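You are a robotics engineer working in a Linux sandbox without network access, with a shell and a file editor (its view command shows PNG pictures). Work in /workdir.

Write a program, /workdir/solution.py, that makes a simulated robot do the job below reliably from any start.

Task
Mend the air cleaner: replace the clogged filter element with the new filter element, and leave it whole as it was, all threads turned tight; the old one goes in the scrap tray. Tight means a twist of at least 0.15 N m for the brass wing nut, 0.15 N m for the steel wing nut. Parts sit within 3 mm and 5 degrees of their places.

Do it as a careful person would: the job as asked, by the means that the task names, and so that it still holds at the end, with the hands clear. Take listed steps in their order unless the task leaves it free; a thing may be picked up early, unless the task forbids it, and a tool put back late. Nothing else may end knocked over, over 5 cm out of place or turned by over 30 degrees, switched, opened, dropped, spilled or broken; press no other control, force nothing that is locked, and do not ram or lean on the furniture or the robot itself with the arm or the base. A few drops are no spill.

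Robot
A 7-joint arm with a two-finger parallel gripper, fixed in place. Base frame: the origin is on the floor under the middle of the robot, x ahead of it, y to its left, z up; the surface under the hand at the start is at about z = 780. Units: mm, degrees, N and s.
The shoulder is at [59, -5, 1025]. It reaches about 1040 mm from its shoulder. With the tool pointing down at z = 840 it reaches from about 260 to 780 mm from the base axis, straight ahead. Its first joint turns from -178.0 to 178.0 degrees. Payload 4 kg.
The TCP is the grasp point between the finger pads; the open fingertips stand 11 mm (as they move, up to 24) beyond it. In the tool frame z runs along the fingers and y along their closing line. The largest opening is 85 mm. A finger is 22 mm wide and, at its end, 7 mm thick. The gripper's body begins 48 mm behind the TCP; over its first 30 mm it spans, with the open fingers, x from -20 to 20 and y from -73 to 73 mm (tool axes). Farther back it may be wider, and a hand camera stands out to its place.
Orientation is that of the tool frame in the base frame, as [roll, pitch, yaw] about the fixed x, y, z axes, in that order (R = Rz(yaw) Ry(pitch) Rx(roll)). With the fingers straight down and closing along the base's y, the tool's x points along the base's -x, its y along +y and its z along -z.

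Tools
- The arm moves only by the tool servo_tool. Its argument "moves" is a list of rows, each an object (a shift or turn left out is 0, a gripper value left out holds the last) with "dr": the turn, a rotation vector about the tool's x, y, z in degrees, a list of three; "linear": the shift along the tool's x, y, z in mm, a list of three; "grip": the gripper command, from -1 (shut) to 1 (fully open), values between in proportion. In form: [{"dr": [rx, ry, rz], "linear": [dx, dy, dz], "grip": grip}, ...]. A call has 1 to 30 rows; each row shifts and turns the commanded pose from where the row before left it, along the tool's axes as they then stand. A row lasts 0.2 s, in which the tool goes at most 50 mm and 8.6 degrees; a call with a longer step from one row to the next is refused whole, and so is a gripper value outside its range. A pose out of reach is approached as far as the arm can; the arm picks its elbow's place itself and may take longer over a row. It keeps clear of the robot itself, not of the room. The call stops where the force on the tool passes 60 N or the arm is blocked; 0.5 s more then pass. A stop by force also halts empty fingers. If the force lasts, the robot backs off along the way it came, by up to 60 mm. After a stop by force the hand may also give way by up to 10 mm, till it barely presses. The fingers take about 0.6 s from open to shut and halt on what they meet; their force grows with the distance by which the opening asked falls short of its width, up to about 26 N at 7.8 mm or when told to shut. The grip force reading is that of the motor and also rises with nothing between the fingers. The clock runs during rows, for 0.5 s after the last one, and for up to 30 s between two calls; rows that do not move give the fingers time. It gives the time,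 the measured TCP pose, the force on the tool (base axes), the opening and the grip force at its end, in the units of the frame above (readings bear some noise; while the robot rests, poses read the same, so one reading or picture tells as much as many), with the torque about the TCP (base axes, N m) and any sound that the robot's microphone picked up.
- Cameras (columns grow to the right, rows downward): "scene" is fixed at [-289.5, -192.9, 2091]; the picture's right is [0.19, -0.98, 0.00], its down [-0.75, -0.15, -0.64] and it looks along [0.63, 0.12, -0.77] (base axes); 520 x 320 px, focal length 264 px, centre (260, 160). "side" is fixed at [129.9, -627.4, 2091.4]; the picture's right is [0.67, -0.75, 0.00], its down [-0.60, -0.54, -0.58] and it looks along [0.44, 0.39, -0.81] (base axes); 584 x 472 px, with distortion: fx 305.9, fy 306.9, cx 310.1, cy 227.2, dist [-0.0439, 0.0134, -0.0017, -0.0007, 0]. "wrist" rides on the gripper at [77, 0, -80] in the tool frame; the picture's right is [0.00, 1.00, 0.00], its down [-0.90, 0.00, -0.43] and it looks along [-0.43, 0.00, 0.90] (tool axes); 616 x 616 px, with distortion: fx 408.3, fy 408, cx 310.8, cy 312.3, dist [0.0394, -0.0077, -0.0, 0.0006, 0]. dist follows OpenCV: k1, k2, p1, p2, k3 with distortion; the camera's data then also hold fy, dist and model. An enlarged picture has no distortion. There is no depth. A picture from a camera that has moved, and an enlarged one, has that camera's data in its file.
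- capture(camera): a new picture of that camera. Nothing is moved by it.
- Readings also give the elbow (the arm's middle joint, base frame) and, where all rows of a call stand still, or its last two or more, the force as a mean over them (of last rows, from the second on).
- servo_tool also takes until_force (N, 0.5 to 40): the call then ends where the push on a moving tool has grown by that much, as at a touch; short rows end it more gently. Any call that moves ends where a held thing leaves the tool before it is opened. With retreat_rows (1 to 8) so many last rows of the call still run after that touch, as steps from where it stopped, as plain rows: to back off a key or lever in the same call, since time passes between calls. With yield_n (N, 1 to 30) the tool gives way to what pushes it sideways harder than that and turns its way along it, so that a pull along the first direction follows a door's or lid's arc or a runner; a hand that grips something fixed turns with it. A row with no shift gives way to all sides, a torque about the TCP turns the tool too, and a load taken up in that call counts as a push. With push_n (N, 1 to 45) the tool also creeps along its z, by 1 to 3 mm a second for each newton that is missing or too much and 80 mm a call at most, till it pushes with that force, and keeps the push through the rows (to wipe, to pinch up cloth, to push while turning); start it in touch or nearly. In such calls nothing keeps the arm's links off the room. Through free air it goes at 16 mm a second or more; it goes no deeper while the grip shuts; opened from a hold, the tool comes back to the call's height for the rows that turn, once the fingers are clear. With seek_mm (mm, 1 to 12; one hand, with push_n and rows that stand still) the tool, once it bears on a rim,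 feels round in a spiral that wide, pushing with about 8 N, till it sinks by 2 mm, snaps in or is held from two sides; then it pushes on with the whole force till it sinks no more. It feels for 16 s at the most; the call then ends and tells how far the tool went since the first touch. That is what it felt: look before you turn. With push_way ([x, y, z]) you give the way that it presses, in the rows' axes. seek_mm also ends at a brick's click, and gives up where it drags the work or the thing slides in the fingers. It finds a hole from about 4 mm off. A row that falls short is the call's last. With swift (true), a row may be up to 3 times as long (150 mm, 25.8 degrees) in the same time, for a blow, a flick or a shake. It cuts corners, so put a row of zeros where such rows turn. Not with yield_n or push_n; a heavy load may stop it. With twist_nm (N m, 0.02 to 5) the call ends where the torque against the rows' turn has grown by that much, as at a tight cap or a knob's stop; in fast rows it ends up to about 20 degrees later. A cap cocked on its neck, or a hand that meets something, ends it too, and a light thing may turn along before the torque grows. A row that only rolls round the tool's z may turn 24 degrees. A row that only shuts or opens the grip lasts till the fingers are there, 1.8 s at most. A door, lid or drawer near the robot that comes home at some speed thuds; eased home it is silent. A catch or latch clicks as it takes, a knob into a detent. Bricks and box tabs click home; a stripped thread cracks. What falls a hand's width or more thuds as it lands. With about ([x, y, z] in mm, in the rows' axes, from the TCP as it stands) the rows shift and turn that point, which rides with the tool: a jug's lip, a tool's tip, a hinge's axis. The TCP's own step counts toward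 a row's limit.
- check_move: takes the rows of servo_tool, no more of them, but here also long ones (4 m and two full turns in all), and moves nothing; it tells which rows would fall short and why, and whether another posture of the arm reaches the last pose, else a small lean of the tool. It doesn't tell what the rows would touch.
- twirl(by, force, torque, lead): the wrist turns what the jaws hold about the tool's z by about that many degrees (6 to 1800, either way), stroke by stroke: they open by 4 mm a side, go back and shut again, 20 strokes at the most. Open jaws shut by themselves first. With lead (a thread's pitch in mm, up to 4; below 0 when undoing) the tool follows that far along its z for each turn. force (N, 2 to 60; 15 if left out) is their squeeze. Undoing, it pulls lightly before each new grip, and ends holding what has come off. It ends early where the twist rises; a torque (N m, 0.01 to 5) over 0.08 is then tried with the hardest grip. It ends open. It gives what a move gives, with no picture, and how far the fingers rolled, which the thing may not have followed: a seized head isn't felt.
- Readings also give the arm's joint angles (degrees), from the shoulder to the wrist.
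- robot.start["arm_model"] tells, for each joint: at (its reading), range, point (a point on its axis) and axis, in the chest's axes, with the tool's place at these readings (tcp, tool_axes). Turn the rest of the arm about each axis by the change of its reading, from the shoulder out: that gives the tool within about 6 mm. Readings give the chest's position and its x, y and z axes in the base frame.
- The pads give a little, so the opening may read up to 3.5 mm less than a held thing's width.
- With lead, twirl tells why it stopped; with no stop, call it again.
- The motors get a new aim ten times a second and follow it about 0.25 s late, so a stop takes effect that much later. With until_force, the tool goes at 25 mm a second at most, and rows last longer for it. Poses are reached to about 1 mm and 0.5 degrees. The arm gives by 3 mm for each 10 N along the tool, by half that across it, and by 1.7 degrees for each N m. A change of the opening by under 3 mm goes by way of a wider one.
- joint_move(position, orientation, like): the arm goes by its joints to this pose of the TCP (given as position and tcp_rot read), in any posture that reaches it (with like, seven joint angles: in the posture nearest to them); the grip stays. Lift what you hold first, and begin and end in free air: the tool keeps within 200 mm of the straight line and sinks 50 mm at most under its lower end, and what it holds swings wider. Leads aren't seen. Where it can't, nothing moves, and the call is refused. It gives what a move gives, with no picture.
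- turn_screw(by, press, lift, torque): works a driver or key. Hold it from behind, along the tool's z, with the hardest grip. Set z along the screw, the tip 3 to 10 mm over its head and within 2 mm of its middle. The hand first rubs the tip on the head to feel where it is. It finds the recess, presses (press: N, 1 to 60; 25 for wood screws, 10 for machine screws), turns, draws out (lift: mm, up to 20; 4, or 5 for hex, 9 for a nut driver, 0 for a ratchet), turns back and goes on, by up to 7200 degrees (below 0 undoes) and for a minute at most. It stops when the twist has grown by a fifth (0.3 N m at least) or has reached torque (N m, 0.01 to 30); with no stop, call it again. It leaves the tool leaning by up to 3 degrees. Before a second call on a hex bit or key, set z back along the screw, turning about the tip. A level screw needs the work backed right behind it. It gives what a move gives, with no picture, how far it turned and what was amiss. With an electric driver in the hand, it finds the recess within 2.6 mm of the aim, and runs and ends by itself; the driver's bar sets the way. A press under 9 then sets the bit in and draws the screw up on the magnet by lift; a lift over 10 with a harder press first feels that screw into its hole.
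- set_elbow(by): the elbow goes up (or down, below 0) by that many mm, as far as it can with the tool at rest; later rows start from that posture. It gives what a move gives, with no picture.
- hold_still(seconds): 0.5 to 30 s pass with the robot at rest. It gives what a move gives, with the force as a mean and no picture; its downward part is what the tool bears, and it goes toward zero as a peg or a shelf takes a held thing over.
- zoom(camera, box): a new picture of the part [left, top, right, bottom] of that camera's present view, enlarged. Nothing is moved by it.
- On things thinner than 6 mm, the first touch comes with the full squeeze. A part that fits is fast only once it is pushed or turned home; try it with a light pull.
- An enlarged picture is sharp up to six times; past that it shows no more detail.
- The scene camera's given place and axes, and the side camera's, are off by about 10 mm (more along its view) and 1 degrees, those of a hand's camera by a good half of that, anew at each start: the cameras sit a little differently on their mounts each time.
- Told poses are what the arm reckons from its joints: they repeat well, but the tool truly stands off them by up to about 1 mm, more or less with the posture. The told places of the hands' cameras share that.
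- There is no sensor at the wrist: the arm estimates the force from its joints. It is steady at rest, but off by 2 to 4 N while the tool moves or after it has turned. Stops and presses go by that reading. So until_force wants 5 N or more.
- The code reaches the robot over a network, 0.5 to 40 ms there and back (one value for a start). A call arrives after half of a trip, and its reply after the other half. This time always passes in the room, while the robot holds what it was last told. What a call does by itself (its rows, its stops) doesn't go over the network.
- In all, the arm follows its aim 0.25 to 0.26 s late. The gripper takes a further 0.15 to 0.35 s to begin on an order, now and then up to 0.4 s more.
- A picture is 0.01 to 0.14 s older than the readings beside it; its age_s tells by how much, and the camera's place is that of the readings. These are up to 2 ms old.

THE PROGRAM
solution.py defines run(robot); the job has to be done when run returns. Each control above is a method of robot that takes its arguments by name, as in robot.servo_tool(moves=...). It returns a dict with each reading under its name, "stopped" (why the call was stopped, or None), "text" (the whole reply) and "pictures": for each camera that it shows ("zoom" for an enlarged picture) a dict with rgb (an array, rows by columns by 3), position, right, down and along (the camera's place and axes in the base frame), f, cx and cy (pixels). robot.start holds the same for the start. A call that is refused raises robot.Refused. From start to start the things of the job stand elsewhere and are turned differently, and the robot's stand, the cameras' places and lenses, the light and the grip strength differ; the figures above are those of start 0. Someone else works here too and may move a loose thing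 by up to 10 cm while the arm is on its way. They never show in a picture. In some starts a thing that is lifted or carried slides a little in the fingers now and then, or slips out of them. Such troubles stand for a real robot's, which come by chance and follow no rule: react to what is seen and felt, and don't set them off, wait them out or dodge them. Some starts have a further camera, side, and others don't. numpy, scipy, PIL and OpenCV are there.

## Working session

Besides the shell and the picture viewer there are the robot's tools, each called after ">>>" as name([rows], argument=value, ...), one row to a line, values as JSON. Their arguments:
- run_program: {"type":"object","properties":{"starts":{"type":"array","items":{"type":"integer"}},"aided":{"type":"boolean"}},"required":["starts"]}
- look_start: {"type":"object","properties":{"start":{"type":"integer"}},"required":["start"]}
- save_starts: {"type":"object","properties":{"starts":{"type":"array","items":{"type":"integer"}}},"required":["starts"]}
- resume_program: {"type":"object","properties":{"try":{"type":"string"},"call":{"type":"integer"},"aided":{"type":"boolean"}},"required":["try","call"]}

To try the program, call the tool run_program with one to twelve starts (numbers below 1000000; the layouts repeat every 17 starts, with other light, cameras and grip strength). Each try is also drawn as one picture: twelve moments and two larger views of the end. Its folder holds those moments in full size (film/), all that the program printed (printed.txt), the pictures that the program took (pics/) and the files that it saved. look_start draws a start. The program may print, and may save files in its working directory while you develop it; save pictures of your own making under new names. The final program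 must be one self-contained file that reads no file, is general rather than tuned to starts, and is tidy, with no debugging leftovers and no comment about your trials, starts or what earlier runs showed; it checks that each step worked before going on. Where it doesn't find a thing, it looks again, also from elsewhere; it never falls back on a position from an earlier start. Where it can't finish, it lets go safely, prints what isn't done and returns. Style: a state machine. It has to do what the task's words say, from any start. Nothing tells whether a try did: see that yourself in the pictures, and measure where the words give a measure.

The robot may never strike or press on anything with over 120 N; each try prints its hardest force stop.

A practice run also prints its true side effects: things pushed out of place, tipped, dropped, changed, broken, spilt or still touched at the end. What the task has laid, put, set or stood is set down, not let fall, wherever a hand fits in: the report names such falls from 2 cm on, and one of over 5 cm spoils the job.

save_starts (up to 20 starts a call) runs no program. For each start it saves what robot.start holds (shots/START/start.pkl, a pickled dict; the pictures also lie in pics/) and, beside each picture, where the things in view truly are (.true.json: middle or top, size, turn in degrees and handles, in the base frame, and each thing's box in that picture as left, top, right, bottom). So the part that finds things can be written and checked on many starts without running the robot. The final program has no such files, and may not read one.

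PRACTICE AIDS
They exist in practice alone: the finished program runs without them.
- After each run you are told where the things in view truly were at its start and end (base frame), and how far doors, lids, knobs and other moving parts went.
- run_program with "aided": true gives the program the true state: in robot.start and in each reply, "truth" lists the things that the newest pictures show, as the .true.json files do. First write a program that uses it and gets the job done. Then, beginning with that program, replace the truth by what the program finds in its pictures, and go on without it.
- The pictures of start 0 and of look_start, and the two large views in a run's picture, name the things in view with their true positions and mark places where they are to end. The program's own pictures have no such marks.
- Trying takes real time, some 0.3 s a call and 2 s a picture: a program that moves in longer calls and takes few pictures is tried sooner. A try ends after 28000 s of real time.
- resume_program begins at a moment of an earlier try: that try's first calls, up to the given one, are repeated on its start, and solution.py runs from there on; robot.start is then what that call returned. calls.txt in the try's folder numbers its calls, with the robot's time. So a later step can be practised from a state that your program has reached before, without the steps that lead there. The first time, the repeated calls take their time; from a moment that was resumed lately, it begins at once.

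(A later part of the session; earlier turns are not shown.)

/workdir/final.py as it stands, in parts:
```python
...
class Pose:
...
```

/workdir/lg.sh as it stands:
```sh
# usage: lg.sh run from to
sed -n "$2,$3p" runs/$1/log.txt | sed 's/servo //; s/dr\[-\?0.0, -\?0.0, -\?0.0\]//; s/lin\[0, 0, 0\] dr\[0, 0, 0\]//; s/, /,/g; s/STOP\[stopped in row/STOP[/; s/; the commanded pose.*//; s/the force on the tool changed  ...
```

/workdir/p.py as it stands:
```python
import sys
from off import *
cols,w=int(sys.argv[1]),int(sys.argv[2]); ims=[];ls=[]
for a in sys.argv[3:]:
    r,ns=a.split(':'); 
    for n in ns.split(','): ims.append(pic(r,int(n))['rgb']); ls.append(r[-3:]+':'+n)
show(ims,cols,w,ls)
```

```bash
cd /workdir; cat > sm.sh <<'E'
# usage: sm.sh run [grep-extra]  -> recovery summary
grep -nE "^== (LOCATE|PICK_UP)|^!!|examine|fit_body|face_score|toppled_grip|place_of|$2^XXXX" runs/$1/log.txt | grep -v "fit_body None" | sed 's/  */ /g; s/ bench .*//; s/\[ /[/g; s/Pose(position=array//; s/np.float64//g; s/\([0-9]\.[0-9]\)[0-9]\{3,\}/\1/g' | cut -c1-170
E
sh sm.sh 024_start2
```

```text
147:!! Setback a move was FORCED DROP
150:== LOCATE 04:38:34 steel wing nut call 86
163: examine [508.7 -215.1 780. ] -> None
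176: examine [565.82 -282.67 932. ] -> None
190: fit_body steel wing nut foot[428.07 -195.55 789.57] tilt90.7 sup0.36 w121 mid[419.5 -200.71 789.46] toward-149 base780.6
191: examine [423.61 -205.96 780. ] -> steel wing nut foot[428.07 -195.55 789.57] tilt90.7 sup0.36 w121
192: place_of Place.TOPPLED
193: place_of Place.TOPPLED
194:== PICK_UP 04:39:06 steel wing nut call 107
195: toppled_grip (([413.58, -204.28, 807.99]), heading=-148.9, lean=-25, roll=0.0), 54)
201:!! Setback the fingers shut to 14 mm
207:== LOCATE 04:39:16 steel wing nut call 114
220: fit_body steel wing nut foot[435.66 -193.75 791.85] tilt95.3 sup0.53 w-114 mid[426.5 -189.84 790.94] toward157 base782.1
221: examine [419.5 -200.71 780.59] -> steel wing nut foot[435.66 -193.75 791.85] tilt95.3 sup0.53 w-114
222: place_of Place.TOPPLED
223: place_of Place.TOPPLED
224:== PICK_UP 04:39:24 steel wing nut call 121
225: toppled_grip (([425.59, -189.45, 807.1 ]), heading=336.9, lean=0, roll=0.0), 54)
231:!! Setback the fingers shut to 17 mm
237:== LOCATE 04:39:34 steel wing nut call 128
252: examine [426.5 -189.84 782.1 ] -> steel wing nut foot[445.15 -211.96 780.23] tilt0.0 sup0.67 w100
253: place_of Place.BENCH
254: place_of Place.BENCH
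282:!! Setback a move was FORCED DROP
285:== LOCATE 04:39:58 red cover call 148
298: examine [494.2 -124.5 780. ] -> None
311: fit_body red cover foot[404.27 -305.3 824.45] tilt92.6 sup0.79 w146 mid[431.94 -267.37 822.34] toward54 base778.9
312: examine [424.51 -277.51 780. ] -> red cover foot[404.27 -305.3 824.45] tilt92.6 sup0.79 w146
313: place_of Place.TOPPLED
314: place_of Place.TOPPLED
315:== PICK_UP 04:40:19 red cover call 163
316: toppled_grip (([464.28, -223.04, 832.84]), heading=53.8, lean=-25, roll=0.0), 59.8)
334:!! Setback a move was stopped in row 3: the held thing left the tool
338:== LOCATE 04:40:34 red cover call 172
350: fit_body red cover foot[393.02 -304.78 824.65] tilt93.4 sup0.81 w146 mid[421.63 -267.6 821.84] toward52 base778.0
351: examine [465.4 -223.7 780. ] -> red cover foot[393.02 -304.78 824.65] tilt93.4 sup0.81 w146
352: place_of Place.TOPPLED
353: place_of Place.TOPPLED
354:== PICK_UP 04:40:44 red cover call 179
355: toppled_grip (([455.07, -224.15, 831.61]), heading=52.4, lean=-25, roll=0.0), 59.8)
373:!! Setback a move was stopped in row 6: the held thing left the tool
377:== LOCATE 04:40:55 red cover call 188
389: fit_body red cover foot[363.93 -319.55 828.51] tilt97.3 sup0.80 w148 mid[392.94 -283.06 822.52] toward52 base777.1
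390: examine [455.4 -223.6 780. ] -> red cover foot[363.93 -319.55 828.51] tilt97.3 sup0.80 w148
391: place_of Place.TOPPLED
392: place_of Place.TOPPLED
393:== PICK_UP 04:41:05 red cover call 195
394: toppled_grip (([423.19, -245.02, 830.28]), heading=51.5, lean=0, roll=0.0), 59.8)
402:!! Setback the fingers shut to 0 mm
407:== LOCATE 04:41:16 red cover call 202
419: fit_body red cover foot[336.15 -310.55 822.49] tilt91.9 sup0.81 w115 mid[379.54 -292.54 820.95] toward23 base777.8
420: examine [392.94 -283.06 777.1 ] -> red cover foot[336.15 -310.55 822.49] tilt91.9 sup0.81 w115
421: place_of Place.TOPPLED
422: place_of Place.TOPPLED
423:== PICK_UP 04:41:27 red cover call 209
424: toppled_grip (([427.46, -272.65, 833.05]), heading=22.5, lean=-12, roll=0.0), 59.8)
458:!! Setback it does not stand where it was put
462:== LOCATE 04:41:54 red cover call 228
477: examine [523.63 -132.72 780. ] -> red cover foot[503.88 -111.45 779.92] tilt0.0 sup0.57 w0
478: place_of Place.BENCH
479: place_of Place.BENCH
562:!! Setback a move was stopped in row 1: the held thing left the tool
565:== LOCATE 04:44:08 brass wing nut call 287
580: examine [332.8 -229.4 780. ] -> brass wing nut foot[354.61 -232.93 777.9 ] tilt0.0 sup0.58 w134
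581: place_of Place.BENCH
582: place_of Place.BENCH
719:!! Setback a move was stopped in row 7: the held thing left the tool
723:== LOCATE 04:46:02 new filter element call 368
738: examine [664.9 -177.5 780. ] -> new filter element foot[660.14 -185.01 779.85] tilt0.0 sup1.00 w0
739: place_of Place.BENCH
740: place_of Place.BENCH
801:!! Setback a move was FORCED DROP
805:== LOCATE 04:46:45 foam sleeve call 409
820: examine [416.3 -277. 780. ] -> None
836: examine [424.28 -402.85 780. ] -> foam sleeve foot[421.13 -409.4 785.21] tilt0.0 sup0.41 w0
837: place_of Place.ASTRAY
841: place_of Place.ASTRAY
855:!! Setback the fingers shut to 44 mm
859:== LOCATE 04:47:08 foam sleeve call 437
874: examine [423.18 -407.11 785.21] -> None
888: examine [494.28 -159.12 780. ] -> None
903: examine [415.6 -278.63 780. ] -> None
919: examine [373.97 -277.12 780. ] -> foam sleeve foot[415.7 -277.47 777.64] tilt0.0 sup0.54 w0
920: place_of Place.BENCH
921: place_of Place.BENCH
982:!! Setback a move was FORCED DROP
986:== LOCATE 04:48:10 retaining plate call 500
1001: examine [319.9 -325.6 780. ] -> retaining plate foot[323.43 -322.98 779.24] tilt0.0 sup1.00 w0
1002: place_of Place.BENCH
1003: place_of Place.BENCH
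1281:!! Setback it stops 5.7 mm over its seat
1352:!! Setback it is not where it was
1355:== LOCATE 04:53:54 steel wing nut call 698
1367: fit_body steel wing nut foot[431.75 -210.7 790.48] tilt85.4 sup0.52 w-87 mid[421.8 -211.29 791.27] toward-177 base781.6
1368: examine [445.15 -211.96 780. ] -> steel wing nut foot[431.75 -210.7 790.48] tilt85.4 sup0.52 w-87
1369: place_of Place.TOPPLED
1370: place_of Place.TOPPLED
1371:== PICK_UP 04:54:02 steel wing nut call 705
1372: toppled_grip (([414.9 , -211.7 , 809.03]), heading=-176.5, lean=-25, roll=0.0), 54)
1388:!! Setback a move was stopped in row 7: the held thing left the tool
1393:== LOCATE 04:54:15 steel wing nut call 714
1406: examine [414.2 -211.8 780. ] -> None
1422: examine [540.2 -65.97 780. ] -> steel wing nut foot[540.5 -64.94 780.29] tilt0.0 sup0.60 w66
1423: place_of Place.BENCH
1424: place_of Place.BENCH
1602:== LOCATE 04:57:46 clogged filter element call 834
1617: examine [422.9 -408.81 784. ] -> clogged filter element foot[422.81 -408.47 783.31] tilt0.0 sup1.00 w0
1621: place_of Place.TRAY
1622: place_of Place.TRAY
1623:== LOCATE 04:57:55 steel wing nut call 843
1636: fit_body steel wing nut foot[566.09 -282.38 941.88] tilt9.1 sup0.59 w45 mid[565.01 -283.54 951.75] toward-133 base940.5
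1637: examine [566.05 -282.66 932. ] -> steel wing nut foot[566.09 -282.38 941.88] tilt9.1 sup0.59 w45
1638: place_of Place.TOPPLED
1639: place_of Place.TOPPLED
1640:== PICK_UP 04:58:02 steel wing nut call 850
1641: toppled_grip (([563.39, -285.28, 966.9 ]), heading=-132.9, lean=-9.1, roll=0.0), 54)
1646:!! Setback the fingers shut to 4 mm
1650:== LOCATE 04:58:07 steel wing nut call 855
1663: fit_body steel wing nut foot[566.51 -281.37 942.02] tilt18.2 sup0.67 w-132 mid[564.29 -283.57 951.52] toward-135 base939.2
1664: examine [565.01 -283.54 940.46] -> steel wing nut foot[566.51 -281.37 942.02] tilt18.2 sup0.67 w-132
1665: place_of Place.TOPPLED
1666: place_of Place.TOPPLED
1667:== PICK_UP 04:58:16 steel wing nut call 862
1668: toppled_grip (([560.97, -286.86, 966.48]), heading=-135.2, lean=-18.1, roll=0.0), 54)
1673:!! Setback the fingers shut to 4 mm
1677:== LOCATE 04:58:22 steel wing nut call 867
1690: fit_body steel wing nut foot[565.7 -282.64 942.35] tilt4.4 sup0.61 w-133 mid[565.03 -283.01 952.32] toward-151 base941.7
1691: examine [564.29 -283.57 939.24] -> steel wing nut foot[565.7 -282.64 942.35] tilt4.4 sup0.61 w-133
1692: place_of Place.STUD
1693: place_of Place.STUD
```

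```bash
cd /workdir && sh lg.sh 024_start2 1624 1637 130 | grep -v "^#"; sh lg.sh 024_start2 805 920 120 | grep -E "find_|loose|exam|TRUE"; sh lg.sh 024_start2 316 337 220;  sh lg.sh 024_start2 424 461 200 | grep -v "^#.*zoom"
```

```text
 find_part steel wing nut foot[ 565.41 -283.04 932. ] tilt0.0 sup0.51 w44 sc0.91
 find_part steel wing nut foot[ 565.41 -283.01 932. ] tilt0.0 sup0.48 w80 sc0.72
 find_part steel wing nut NONE sc0.28
 loose steel wing nut foot[ 565.56 -285.36 929.99] tilt5.0 sup0.50 w0
 find_standing None
 fit_body steel wing nut foot[ 566.09 -282.38 941.88] tilt9.1 sup0.59 w45 mid[ 565.01 -283.54 951.75] toward-133 base940.5
 examine [ 566.05 -282.66 932. ] -> steel wing nut foot[ 566.09 -282.38 941.88] tilt9.1 sup0.59 w45
 find_part foam sleeve foot[ 415.91 -278.12 780. ] tilt0.0 sup0.50 w0 sc0.99
 find_part foam sleeve foot[ 416.08 -278. 780. ] tilt0.0 sup0.57 w0 sc0.98
 find_part foam sleeve foot[ 415.11 -277.67 780. ] tilt0.0 sup0.70 w0 sc0.98
 loose foam sleeve foot[ 416.2 -277.93 780.46] tilt0.1 sup0.57 w0
 loose foam sleeve foot[ 415.12 -277.71 779.78] tilt0.2 sup0.59 w0
 find_standing None
 examine [ 416.3 -277. 780. ] -> None
 find_part foam sleeve foot[ 423.33 -410.83 750. ] tilt0.0 sup0.45 w0 sc0.67
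 find_part foam sleeve foot[ 417.16 -420.5 760. ] tilt0.0 sup0.60 w0 sc0.64
 find_part foam sleeve foot[ 426.19 -408.12 775. ] tilt0.0 sup0.48 w0 sc0.42
 loose foam sleeve foot[ 414.07 -416.11 775.17] tilt7.2 sup0.60 w0
 loose foam sleeve foot[ 419.96 -408.37 784.66] tilt3.9 sup0.55 w0
 find_part foam sleeve foot[ 421.13 -409.4 785.21] tilt0.0 sup0.41 w0 sc0.48
 find_standing foam sleeve foot[ 421.13 -409.4 785.21] tilt0.0 sup0.41 w0
 examine [ 424.28 -402.85 780. ] -> foam sleeve foot[ 421.13 -409.4 785.21] tilt0.0 sup0.41 w0
 find_part stud foot[ 565.9 -282.59 780. ] tilt0.0 sup0.88 w0 sc0.86
 find_part foam sleeve foot[ 423.18 -407.11 785.21] tilt0.0 sup0.43 w0 sc0.49
 find_part foam sleeve foot[ 420.74 -405.55 785.21] tilt0.0 sup0.54 w0 sc0.32
 TRUE clogged filter element [423.0,-408.0] 784.0 -154.0 0
 find_part foam sleeve foot[ 422.04 -408.75 755.21] tilt0.0 sup0.45 w0 sc0.63
 find_part foam sleeve foot[ 416.19 -421.7 755.21] tilt0.0 sup0.46 w0 sc0.66
 find_part foam sleeve foot[ 422.14 -409.25 745.21] tilt0.0 sup0.48 w0 sc0.30
 loose foam sleeve foot[ 418.23 -416.78 769.46] tilt3.2 sup0.79 w0
 loose foam sleeve foot[ 424.87 -422.76 773.22] tilt14.8 sup0.47 w0
 find_part foam sleeve foot[ 420.01 -411.64 767.82] tilt0.0 sup0.55 w0 sc0.40
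 find_standing foam sleeve foot[ 420.01 -411.64 767.82] tilt0.0 sup0.55 w0
 examine [ 423.18 -407.11 785.21] -> None
 find_part foam sleeve NONE sc0.16
 find_part foam sleeve NONE sc0.22
 find_part foam sleeve NONE sc0.09
 find_standing None
 examine [ 494.28 -159.12 780. ] -> None
 find_part foam sleeve foot[ 415.6 -278.63 780. ] tilt0.0 sup1.00 w0 sc0.96
 find_part foam sleeve foot[ 415.74 -277.9 770. ] tilt0.0 sup1.00 w0 sc0.98
 find_part foam sleeve foot[ 415.88 -277.85 780. ] tilt0.0 sup0.57 w0 sc0.99
 find_part foam sleeve foot[ 416.64 -276.87 775. ] tilt0.0 sup0.59 w0 sc0.98
 loose foam sleeve foot[ 416.02 -277.82 780.48] tilt0.2 sup0.55 w0
 loose foam sleeve foot[ 415.22 -278.01 779.69] tilt0.1 sup0.57 w0
 find_standing None
 examine [ 415.6 -278.63 780. ] -> None
 find_part foam sleeve foot[ 414.38 -277.52 790. ] tilt0.0 sup0.33 w0 sc0.96
 find_part foam sleeve foot[ 415.48 -279.84 775. ] tilt0.0 sup0.56 w0 sc0.98
 find_part foam sleeve foot[ 424.99 -275.25 760. ] tilt0.0 sup0.41 w0 sc0.94
 loose foam sleeve foot[ 415.94 -277.72 780.19] tilt0.2 sup0.55 w0
 loose foam sleeve foot[ 413.66 -278.54 779.52] tilt1.7 sup0.63 w0
 find_part foam sleeve foot[ 415.7 -277.47 777.64] tilt0.0 sup0.54 w0 sc0.98
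 find_standing foam sleeve foot[ 415.7 -277.47 777.64] tilt0.0 sup0.54 w0
 examine [ 373.97 -277.12 780. ] -> foam sleeve foot[ 415.7 -277.47 777.64] tilt0.0 sup0.54 w0
 toppled_grip (Pose(position=array([ 464.28,-223.04, 832.84]),heading=53.88708022192025,lean=-25,roll=0.0),59.8)
#164 t342 n17 lin[130.4,-82.7,-2.1] dr[0.0,-49.9,-102.3] g[60] p[464.3,-223.3,984.6] r[179.6,25.2,53.7] F[2.5,-0.9,-0.1] Mz-0.26 gap60.0 -3,59 
#165 t349 n30 lin[61.9,-0.0,132.6] {uf10} p[465.2,-222.6,837.8] r[179.7,25.2,53.7] F[-1.0,1.8,-1.0] Mz0.4 gap60.0 -1,49 
#166 t350 n1 lin[2.1,-0.0,4.4] {uf10} p[465.5,-222.5,832.9] r[179.6,25.2,53.7] F[0.1,0.2,0.6] Mz0.06 gap60.0 -1,48 
#167 t352 n1 g[0] p[465.6,-222.5,833.0] r[179.6,25.2,53.7] F[0.8,0.3,1.0] Mz-0.01 gap46.0 -1,48 
 TRUE red cover [433.0,-267.0] 776.0 143.0 91
 TRUE steel wing nut [422.0,-206.0] 775.0 93.0 90
#168 zoom pic47 [91,183,489,581]
 loose red cover foot[ 402.85 -308.71 820.22] tilt90.1 sup0.79 w0
 note_grip None [-3.43 0.1 14.01] sup0.80 lean67.4 loose[-5.89 0.05 17.16][ 0.91 0. -0.42]
#169 t354 n6 lin[-10.6,0.0,-22.8] {uf14} p[465.3,-223.1,858.5] r[179.6,25.2,53.7] F[0.6,-1.3,-0.2] Mz-0.3 gap35.2 -2,50 
 TRUE red cover [432.0,-270.0] 773.0 142.0 91
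 TRUE steel wing nut [422.0,-211.0] 775.0 92.0 90
 feel_to False foot[ 404.66 -306.32 851.54]
== SET_DOWN 04:40:30 red cover call 169 bench 780.0 stud [ 565.82 -282.67 780. ]
 parking_place (array([ 523.63,-132.72, 780. ]),np.float64(-45.963646116047684))
#170 t355 n12 lin[-86.4,0.0,-185.3] p[465.4,-223.7,876.3] r[179.4,25.1,53.6] F[0.0,-0.1,1.3] Mz-0.22 gap0.0 -2,51 STOP[ 3: the held thing left the tool
 TRUE red cover [422.0,-267.0] 766.0 142.0 91
!! Setback a move was stopped in row 3: the held thing left the tool
== TAKE_STOCK 04:40:31 red cover call 170 bench 780.0 stud [ 565.82 -282.67 780. ]
#171 t356 n1 g[64] p[464.9,-223.2,875.0] r[179.5,25.2,53.7] F[-0.2,-0.3,-0.2] Mz-0.12 gap63.5 -2,51 
#172 t361 n22 lin[-45.6,1.0,-97.4] {uf15} p[463.8,-222.9,982.8] r[179.5,25.1,53.7] F[0.2,-1.6,-0.8] Mz-0.02 gap63.5 -3,58 
 toppled_grip (Pose(position=array([ 427.46,-272.65, 833.05]),heading=22.5438837109626,lean=-12,roll=0.0),59.8)
#210 t450 n13 lin[119.3,-82.2,16.8] dr[8.7,-37.0,-76.3] g[60] p[427.4,-272.8,983.8] r[179.8,11.8,22.7] F[0.5,-0.2,0.1] Mz0.2 gap60.5 17,57 
#211 t457 n30 lin[30.4,-0.0,142.8] {uf10} p[426.5,-272.3,836.9] r[179.9,11.9,22.7] F[0.4,-1.0,0.9] Mz-0.02 gap60.5 17,56 
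#212 t458 n1 lin[1.0,-0.0,4.8] {uf10} p[427.0,-273.1,832.0] r[179.8,11.8,22.7] F[0.2,0.5,-0.4] Mz-0.04 gap60.5 17,56 
#213 t459 n1 g[0] p[426.6,-273.1,831.5] r[179.9,11.9,22.6] F[-0.3,0.4,-0.3] Mz-0.09 gap44.8 16,56 
 loose red cover foot[ 333.89 -312.2 820.37] tilt91.0 sup0.94 w0
 note_grip None [-1.66 0.03 11.02] sup0.73 lean80.0 loose[-3.86 -0. 13.88][ 0.98 -0. -0.19]
#215 t461 n5 lin[-4.9,0.0,-22.9] {uf14} p[426.6,-272.6,855.6] r[179.9,11.8,22.7] F[-0.2,-0.1,-2.2] Mz-0.13 gap44.8 17,57 
 TRUE red cover [380.0,-292.0] 794.0 116.0 91
 feel_to False foot[ 336.27 -310.18 848.15]
== SET_DOWN 04:41:36 red cover call 215 bench 780.0 stud [ 565.82 -282.67 780. ]
 parking_place (array([ 523.63,-132.72, 780. ]),np.float64(-45.963646116047684))
#216 t465 n12 lin[-42.8,0.0,-201.5] p[427.2,-272.5,1061.1] r[179.9,11.9,22.7] F[-0.9,0.8,-1.9] Mz-0.08 gap44.8 17,58 
 TRUE red cover [381.0,-292.0] 1000.0 116.0 91
#217 t467 n9 lin[36.5,-154.4,-6.3] dr[4.0,12.0,38.2] p[448.5,-112.5,1062.2] r[-179.9,0.1,-15.5] F[-1.7,-0.6,-0.9] Mz-0.02 gap44.8 19,6 
 TRUE red cover [403.0,-100.0] 983.0 32.0 79
#218 capture pic59 
 still_bare True
#219 t470 n9 lin[74.4,-14.8,33.1] dr[-13.3,55.0,25.6] p[531.3,-140.4,1061.7] r[179.9,-55.0,-45.6] F[-4.9,-1.9,-0.6] Mz0.48 gap44.8 13,-113 
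 TRUE red cover [524.0,-132.0] 948.0 -33.0 24
#220 t475 n23 lin[-91.3,0.0,64.1] {uf12} p[530.7,-141.4,949.0] r[179.9,-54.9,-45.6] F[2.0,-0.4,-1.2] Mz0.0 gap44.8 16,-154 
 TRUE red cover [523.0,-133.0] 835.0 -33.0 24
 check_held True [-1.66 0.03 11.02] sup0.73 lean80.0 loose[-3.86 -0. 13.88][ 0.98 -0. -0.19]
#222 t478 n10 lin[-37.8,-0.7,27.1] {uf10} p[531.4,-140.3,902.2] r[180.0,-54.9,-45.7] F[-1.7,-1.4,-0.8] Mz0.16 gap44.8 12,-168 
 TRUE red cover [524.0,-132.0] 788.0 -33.0 24
#223 t480 n12 lin[-19.7,0.0,13.8] {uf6} p[532.4,-140.2,890.5] r[179.9,-55.1,-45.7] F[1.8,1.4,0.4] Mz-0.3 gap44.8 10,-171 STOP[ 9: force
 TRUE red cover [525.0,-132.0] 776.0 -33.0 25
#224 t482 n1 g[64] p[532.4,-140.2,890.4] r[179.9,-55.1,-45.7] F[1.8,1.0,-0.3] Mz-0.3 gap64.0 10,-171 
 TRUE red cover [504.0,-111.0] 780.0 -39.0 0
#225 t483 n3 lin[36.9,0.0,-25.8] p[531.9,-140.1,934.8] r[179.9,-55.1,-45.7] F[1.4,1.3,0.1] Mz-0.16 gap64.0 12,-158 
 find_part red cover NONE sc0.13
!! Setback it does not stand where it was put
== TAKE_STOCK 04:41:53 red cover call 226 bench 780.0 stud [ 565.82 -282.67 780. ]
#227 t484 n1 g[64] p[532.0,-140.1,934.9] r[179.9,-55.1,-45.7] F[1.8,0.8,-0.3] Mz-0.17 gap64.0 12,-158 
#228 t486 n10 lin[39.7,0.0,-27.8] {uf15} p[532.1,-139.8,984.2] r[180.0,-55.1,-45.7] F[-1.0,0.8,-0.1] Mz-0.12 gap64.0 13,-140 
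```

```bash
cd /workdir && sh lg.sh 024_start2 195 201 200; sh lg.sh 024_start2 1372 1388 200 | grep -v "^#.*zoom"; n=$(grep -n "== PICK_UP" runs/024_start7/log.txt | head -1 | cut -d: -f1); sh lg.sh 024_start7 $((n-5)) $((n+34)) 200; python p.py 6 260 024_start2:$(grep -B14 "== PICK_UP" runs/024_start2/log.txt | grep -o "pic[0-9]*" | cut -c4- | head -6 | tr '\n' , | sed 's/,$//') 024_start2:$(sed -n 1355,1388p runs/024_start2/log.txt | grep -o "pic[0-9]*" | cut -c4- | head -4| tr '\n' , | sed 's/,$//') 024_start7:$(sed -n "$n,$((n+34))p" runs/024_start7/log.txt | grep -o "zoom pic[0-9]*" | cut -c9- | head -2| tr '\n' , | sed 's/,$//')
```

```text
 toppled_grip (Pose(position=array([ 413.58,-204.28, 807.99]),heading=-148.94105507660913,lean=-25,roll=0.0),54)
#108 t227 n17 lin[-50.3,-85.8,16.2] dr[0.0,-49.9,100.3] g[54] p[413.9,-205.0,984.2] r[-180.0,24.8,-148.9] F[4.3,-0.6,-1.1] Mz0.12 gap54.5 9,-82 
#109 t234 n30 lin[62.0,0.1,132.9] {uf10} p[413.0,-205.5,837.6] r[-180.0,24.8,-148.8] F[-0.4,-1.1,0.8] Mz0.14 gap54.5 1,-59 
#110 t236 n6 lin[12.4,0.0,26.6] {uf10} p[413.3,-205.8,808.1] r[-180.0,24.8,-148.8] F[-0.4,-0.4,-0.9] Mz-0.02 gap54.5 -2,-53 
#111 t237 n1 g[0] p[412.9,-205.5,809.2] r[-180.0,24.9,-148.9] F[0.2,-1.8,1.6] Mz-0.12 gap13.5 -2,-54 
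 TRUE steel wing nut [426.0,-191.0] 776.0 66.0 92
!! Setback the fingers shut to 14 mm
 toppled_grip (Pose(position=array([ 414.9 ,-211.7 , 809.03]),heading=-176.5889631641809,lean=-25,roll=0.0),54)
#706 t1335 n20 lin[-57.3,-50.2,13.8] dr[0.0,-49.9,128.5] g[54] p[415.5,-212.1,983.4] r[179.7,24.5,-176.8] F[4.4,-1.4,-5.0] Mz0.19 gap54.5 31,-108 
#707 t1342 n30 lin[63.4,0.1,135.8] {uf10} p[413.4,-211.6,834.9] r[179.7,24.5,-176.7] F[0.3,0.3,0.6] Mz0.02 gap54.5 17,-62 
#708 t1343 n5 lin[10.6,0.0,22.6] {uf10} p[413.9,-211.0,809.9] r[179.6,24.5,-176.6] F[0.8,0.4,0.3] Mz0.19 gap54.5 15,-51 
#709 t1344 n1 g[0] p[413.8,-210.9,809.8] r[179.6,24.5,-176.6] F[0.8,0.2,0.0] Mz0.17 gap28.5 15,-51 
 TRUE steel wing nut [427.0,-215.0] 773.0 101.0 114
 loose steel wing nut foot[ 434.36 -211.67 786.28] tilt77.8 sup0.47 w0
 note_grip None [ 0.72 0.31 20.7 ] sup0.45 lean61.0 loose[-1.21 0.47 24.07][ 0.77 0.26 -0.58]
#711 t1346 n6 lin[-10.9,0.0,-23.4] {uf14} p[413.7,-211.7,835.6] r[179.7,24.5,-176.6] F[0.1,-0.6,-1.3] Mz-0.08 gap28.5 18,-62 
 TRUE steel wing nut [427.0,-216.0] 799.0 101.0 115
 feel_to False foot[ 431.54 -210.22 815.68]
== SET_DOWN 04:54:12 steel wing nut call 711 bench 780.0 stud [ 565.65 -282.76 780. ]
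 parking_place (array([ 583.63,-120.72, 780. ]),np.float64(-42.97254363388527))
#712 t1349 n9 lin[-68.2,0.0,-146.3] p[414.2,-211.8,928.9] r[179.8,24.7,-176.7] F[-1.5,-1.2,0.0] Mz-0.16 gap0.0 29,-94 STOP[ 7: the held thing left the tool
 TRUE steel wing nut [542.0,-65.0] 779.0 65.0 5
!! Setback a move was stopped in row 7: the held thing left the tool
 find_standing None
 fit_body brass wing nut foot[ 516.53 -251.81 788.52] tilt83.7 sup0.66 w66 mid[ 525.49 -256.11 789.62] toward-26 base779.7
 examine [ 492.4 -282.6 779.9] -> brass wing nut foot[ 516.53 -251.81 788.52] tilt83.7 sup0.66 w66
 place_of Place.TOPPLED
 place_of Place.TOPPLED
== PICK_UP 04:41:36 brass wing nut call 176 bench 779.9 stud [ 495.3 -353.41 779.9 ]
 toppled_grip (Pose(position=array([ 525.49,-256.11, 804.7 ]),heading=64.39145382155127,lean=0,roll=0.0),34)
#177 t389 n17 lin[128.1,-47.2,33.0] dr[23.7,-25.0,-106.8] g[34] p[525.6,-256.4,982.9] r[-179.6,-0.2,64.6] F[-1.6,-1.7,1.6] Mz0.18 gap33.5 -24,83 
#178 t396 n30 lin[0.0,-0.0,149.1] {uf10} p[525.5,-256.2,833.5] r[-179.6,-0.2,64.4] F[0.0,-0.6,2.2] Mz-0.02 gap33.5 -20,80 
#179 t397 n6 lin[0.0,-0.0,29.8] {uf10} p[525.3,-255.4,803.7] r[-179.6,-0.2,64.4] F[-0.6,-0.3,-2.2] Mz0.04 gap33.5 -20,79 
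#180 t399 n1 g[0] p[525.5,-255.8,804.4] r[-180.0,-0.2,64.4] F[1.1,1.8,-1.7] Mz-0.06 gap17.7 -20,79 
 TRUE brass wing nut [527.0,-256.0] 777.0 -116.0 89
#181 zoom pic37 [221,305,428,513]
 loose brass wing nut foot[ 511.01 -264.53 771.74] tilt82.7 sup0.53 w0
 note_grip None [-0.31 1.28 14.4 ] sup0.41 lean0.0 loose[-14.14 1.97 31.16][ 0.01 0.99 -0.13]
#182 t400 n5 lin[0.0,0.0,-24.7] {uf14} p[526.1,-256.1,806.0] r[-180.0,-0.1,64.3] F[0.4,-1.4,-1.1] Mz0.08 gap17.7 -20,79 STOP[ 4: force
 TRUE brass wing nut [527.0,-257.0] 778.0 -116.0 89
 feel_to True foot[ 517. -252.06 790.34]
#183 t401 n1 lin[0.0,0.0,2.0] p[525.8,-255.8,804.5] r[-179.9,-0.1,64.3] F[-0.5,-1.0,1.5] Mz0.05 gap17.7 -20,79 
 TRUE brass wing nut [527.0,-256.0] 777.0 -116.0 89
#184 t402 n6 lin[0.0,0.0,-25.4] {uf14} p[525.0,-255.5,805.9] r[-180.0,-0.1,64.3] F[1.9,0.4,1.9] Mz-0.09 gap17.7 -20,79 STOP[ 4: force
 TRUE brass wing nut [526.0,-256.0] 778.0 -116.0 89
 feel_to True foot[ 515.9 -251.46 790.24]
#185 t403 n1 lin[0.0,0.0,2.0] p[525.1,-255.6,804.5] r[-179.9,-0.1,64.4] F[-0.5,0.5,4.9] Mz-0.07 gap17.7 -20,79 
 TRUE brass wing nut [526.0,-256.0] 777.0 -116.0 89
#186 t404 n6 lin[0.0,0.0,-25.5] {uf14} p[525.0,-256.1,828.1] r[-179.9,-0.1,64.3] F[-0.5,1.8,-3.4] Mz-0.05 gap17.7 -20,80 
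 TRUE brass wing nut [526.0,-257.0] 801.0 -116.0 89
 feel_to False foot[ 515.88 -252.05 812.46]
== SET_DOWN 04:41:53 brass wing nut call 186 bench 779.9 stud [ 495.3 -353.41 779.9 ]
 parking_place (array([ 561.05,-203.52, 779.9 ]),np.float64(-22.10373039837359))
#187 t407 n9 lin[0.0,0.0,-156.0] p[525.9,-256.2,984.3] r[-179.9,-0.1,64.4] F[2.6,1.0,-3.1] Mz-0.06 gap17.1 -23,84 
 TRUE brass wing nut [527.0,-257.0] 957.0 -116.0 89
#188 t410 n12 lin[1.7,-80.1,-0.2] dr[0.0,0.0,86.5] p[490.1,-174.9,983.9] r[-179.9,0.1,-22.1] F[2.0,0.3,-2.1] Mz0.08 gap17.1 -4,-1 
 TRUE brass wing nut [490.0,-176.0] 957.0 158.0 89
#189 capture pic38 
 TRUE foam sleeve [495.0,-353.0] 838.0 -136.0 0
 still_bare True
#190 t412 n5 lin[76.6,-0.4,-0.2] p[561.5,-203.7,983.4] r[-179.9,0.2,-21.9] F[-0.1,1.5,-2.3] Mz0.04 gap17.1 -3,-1 
 TRUE brass wing nut [561.0,-205.0] 956.0 158.0 89
#191 t417 n24 lin[-0.1,0.0,119.4] {uf12} p[561.3,-203.7,863.5] r[-179.9,0.2,-21.9] F[1.6,0.2,0.8] Mz0.08 gap17.1 -4,-2 
```

View /workdir/v/m.png

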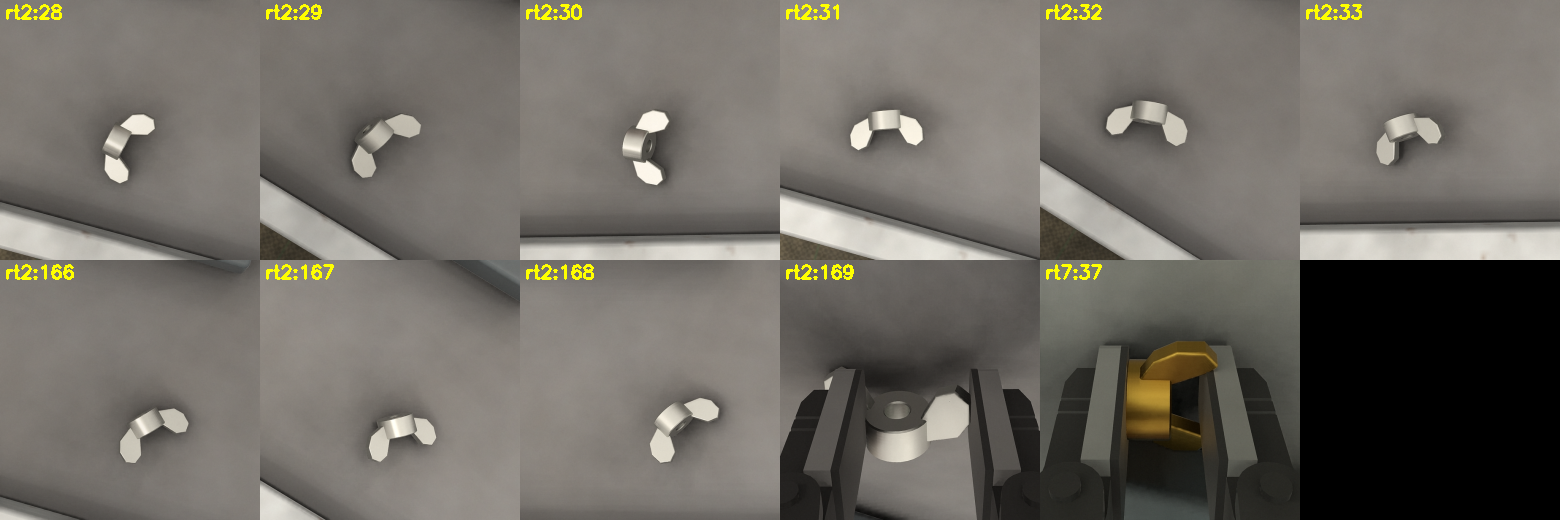

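```bash
cd /workdir && n=$(grep -n "== PICK_UP" runs/024_start7/log.txt | head -1 | cut -d: -f1); sh lg.sh 024_start7 $((n+35)) $((n+46)) 200; grep -B6 -A3 "held thing left" runs/024_start2/log.txt | sed -n '/brass/,+0p' | head -3; sh lg.sh 024_start2 556 562 200;  sh lg.sh 024_start2 714 719 200; grep -n -B3 -A6 "!! Setback a move was FORCED" runs/024_start5/log.txt | tail -14 | cut -c1-150
```

```text
 TRUE brass wing nut [561.0,-205.0] 836.0 158.0 89
#192 zoom pic39 [220,306,427,513]
 loose brass wing nut foot[ 572.24 -196.23 856.66] tilt83.9 sup0.47 w0
 check_held True [ 22.02 -0.49 -11.14] sup0.41 lean33.6 loose[8.19 0.2 5.62][ 0.07 0.99 -0.11]
#193 t422 n16 lin[-22.2,1.8,73.6] {uf10} p[544.0,-197.8,804.3] r[-179.8,-0.2,-21.9] F[-1.0,0.2,0.3] Mz-0.28 gap17.1 -3,-2 STOP[ 16: force
 TRUE brass wing nut [543.0,-199.0] 777.0 158.0 89
!! Setback it did not come to rest where it should
== TAKE_STOCK 04:42:16 brass wing nut call 193 bench 779.9 stud [ 495.3 -353.41 779.9 ]
#194 t428 n30 lin[0.0,0.0,-146.9] {uf15} p[544.1,-197.8,951.6] r[180.0,0.2,-21.9] F[0.3,-0.4,-1.6] Mz0.05 gap17.1 -3,-1 
 TRUE brass wing nut [544.0,-199.0] 924.0 158.0 89
#195 t430 n7 lin[0.0,0.0,-34.3] {uf15} p[544.1,-198.1,985.9] r[180.0,0.2,-21.9] F[1.1,-0.6,-0.8] Mz-0.11 gap17.1 -3,-1 
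 TRUE brass wing nut [544.0,-199.0] 958.0 158.0 89
      TRUE brass wing nut [565.0, -283.0] 961.0 -134.0 0
      TRUE brass wing nut [355.0, -233.0] 780.0 135.0 0
== TAKE_STOCK 04:44:07 brass wing nut call 286 bench 780.0 stud [ 565.5  -282.69  780.  ]
 TRUE brass wing nut [565.0,-283.0] 961.0 -134.0 0
#284 t623 n14 lin[-186.4,-95.8,-0.1] dr[0.0,0.0,100.6] p[333.0,-229.8,985.3] r[179.9,-0.2,-39.9] F[1.0,1.0,2.8] Mz0.06 gap0.0 -12,-3 heard: thud
 TRUE brass wing nut [355.0,-233.0] 780.0 135.0 0
#285 capture pic69 
 still_bare True
#286 t624 n5 lin[76.1,-1.2,-0.0] p[332.8,-229.4,984.9] r[179.9,0.0,-39.8] F[0.1,-0.3,2.0] Mz0.07 gap0.0 -12,-3 STOP[ 1: the held thing left the tool
!! Setback a move was stopped in row 1: the held thing left the tool
 TRUE new filter element [665.0,-178.0] 805.0 143.0 0
 feel_to False foot[ 664.97 -178.17 805.2 ]
== FIT 04:46:00 new filter element call 365 bench 780.0 stud [ 565.5 -282.69 780. ]
#366 t758 n9 lin[0.0,0.0,-155.2] p[664.9,-177.5,952.3] r[179.8,-0.2,-16.1] F[-0.2,0.3,0.4] Mz-0.11 gap0.0 11,4 STOP[ 7: the held thing left the tool
 TRUE new filter element [660.0,-185.0] 780.0 154.0 0
!! Setback a move was stopped in row 7: the held thing left the tool
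739-#386 servo t712 n1 lin[0, 0, 0] dr[0, 0, 0] g[85]  p[455.8, -319.3, 984.9] r[179.9, 0.0, -45.0] F[0.4, -0.1, -2.5] Mz-0.17 gap85.2 J3,7 11,-1  
740-#387 servo t713 n4 lin[-34.3, 3.3, -10.8] dr[1.4, 25.0, -5.9]  p[426.9, -297.8, 989.9] r[-179.9, -25.0, -39.1] F[1.5, -2.1, -3.9] Mz-0.16 gap85.2 
741-#388 zoom pic98 [224, 220, 400, 396]
--
1000-#532 servo t938 n6 lin[51.9, -79.6, 0.1] dr[0.0, 0.0, -9.0]  p[439.5, -371.1, 1065.0] r[-179.7, 0.0, -44.4] F[-2.4, 1.1, -0.8] Mz0.01 gap0.0 J3,7
1001-      TRUE foam sleeve [496.0, -425.0] 838.0 -139.0 0
1002-      TRUE red cover [727.0, 449.0] -6.0 -94.0 91
1003:!! Setback a move was FORCED DROP
1004-== TAKE_STOCK 04:48:49 red cover call 532 bench 780.0 stud [ 495.49 -424.53  780.  ]
1005-#533 servo t940 n1 lin[0, 0, 0] dr[0, 0, 0] g[64]  p[439.6, -371.1, 1065.0] r[-179.7, 0.0, -44.4] F[-2.5, 0.9, -1.0] Mz0.0 gap64.1 J3,7 13,5  
1006-      TRUE red cover [732.0, 764.0] -18.0 -89.0 91
1007-== LOCATE 04:48:50 red cover call 533 bench 780.0 stud [ 495.49 -424.53  780.  ]
1008-#534 servo t941 n1 lin[0, 0, 0] dr[0, 0, 0] g[85]  p[439.6, -371.1, 1065.0] r[-179.7, 0.0, -44.4] F[-2.4, 0.9, -0.9] Mz0.0 gap84.7 J3,7 13,5  
1009-      TRUE red cover [714.0, 993.0] -7.0 -83.0 91
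```

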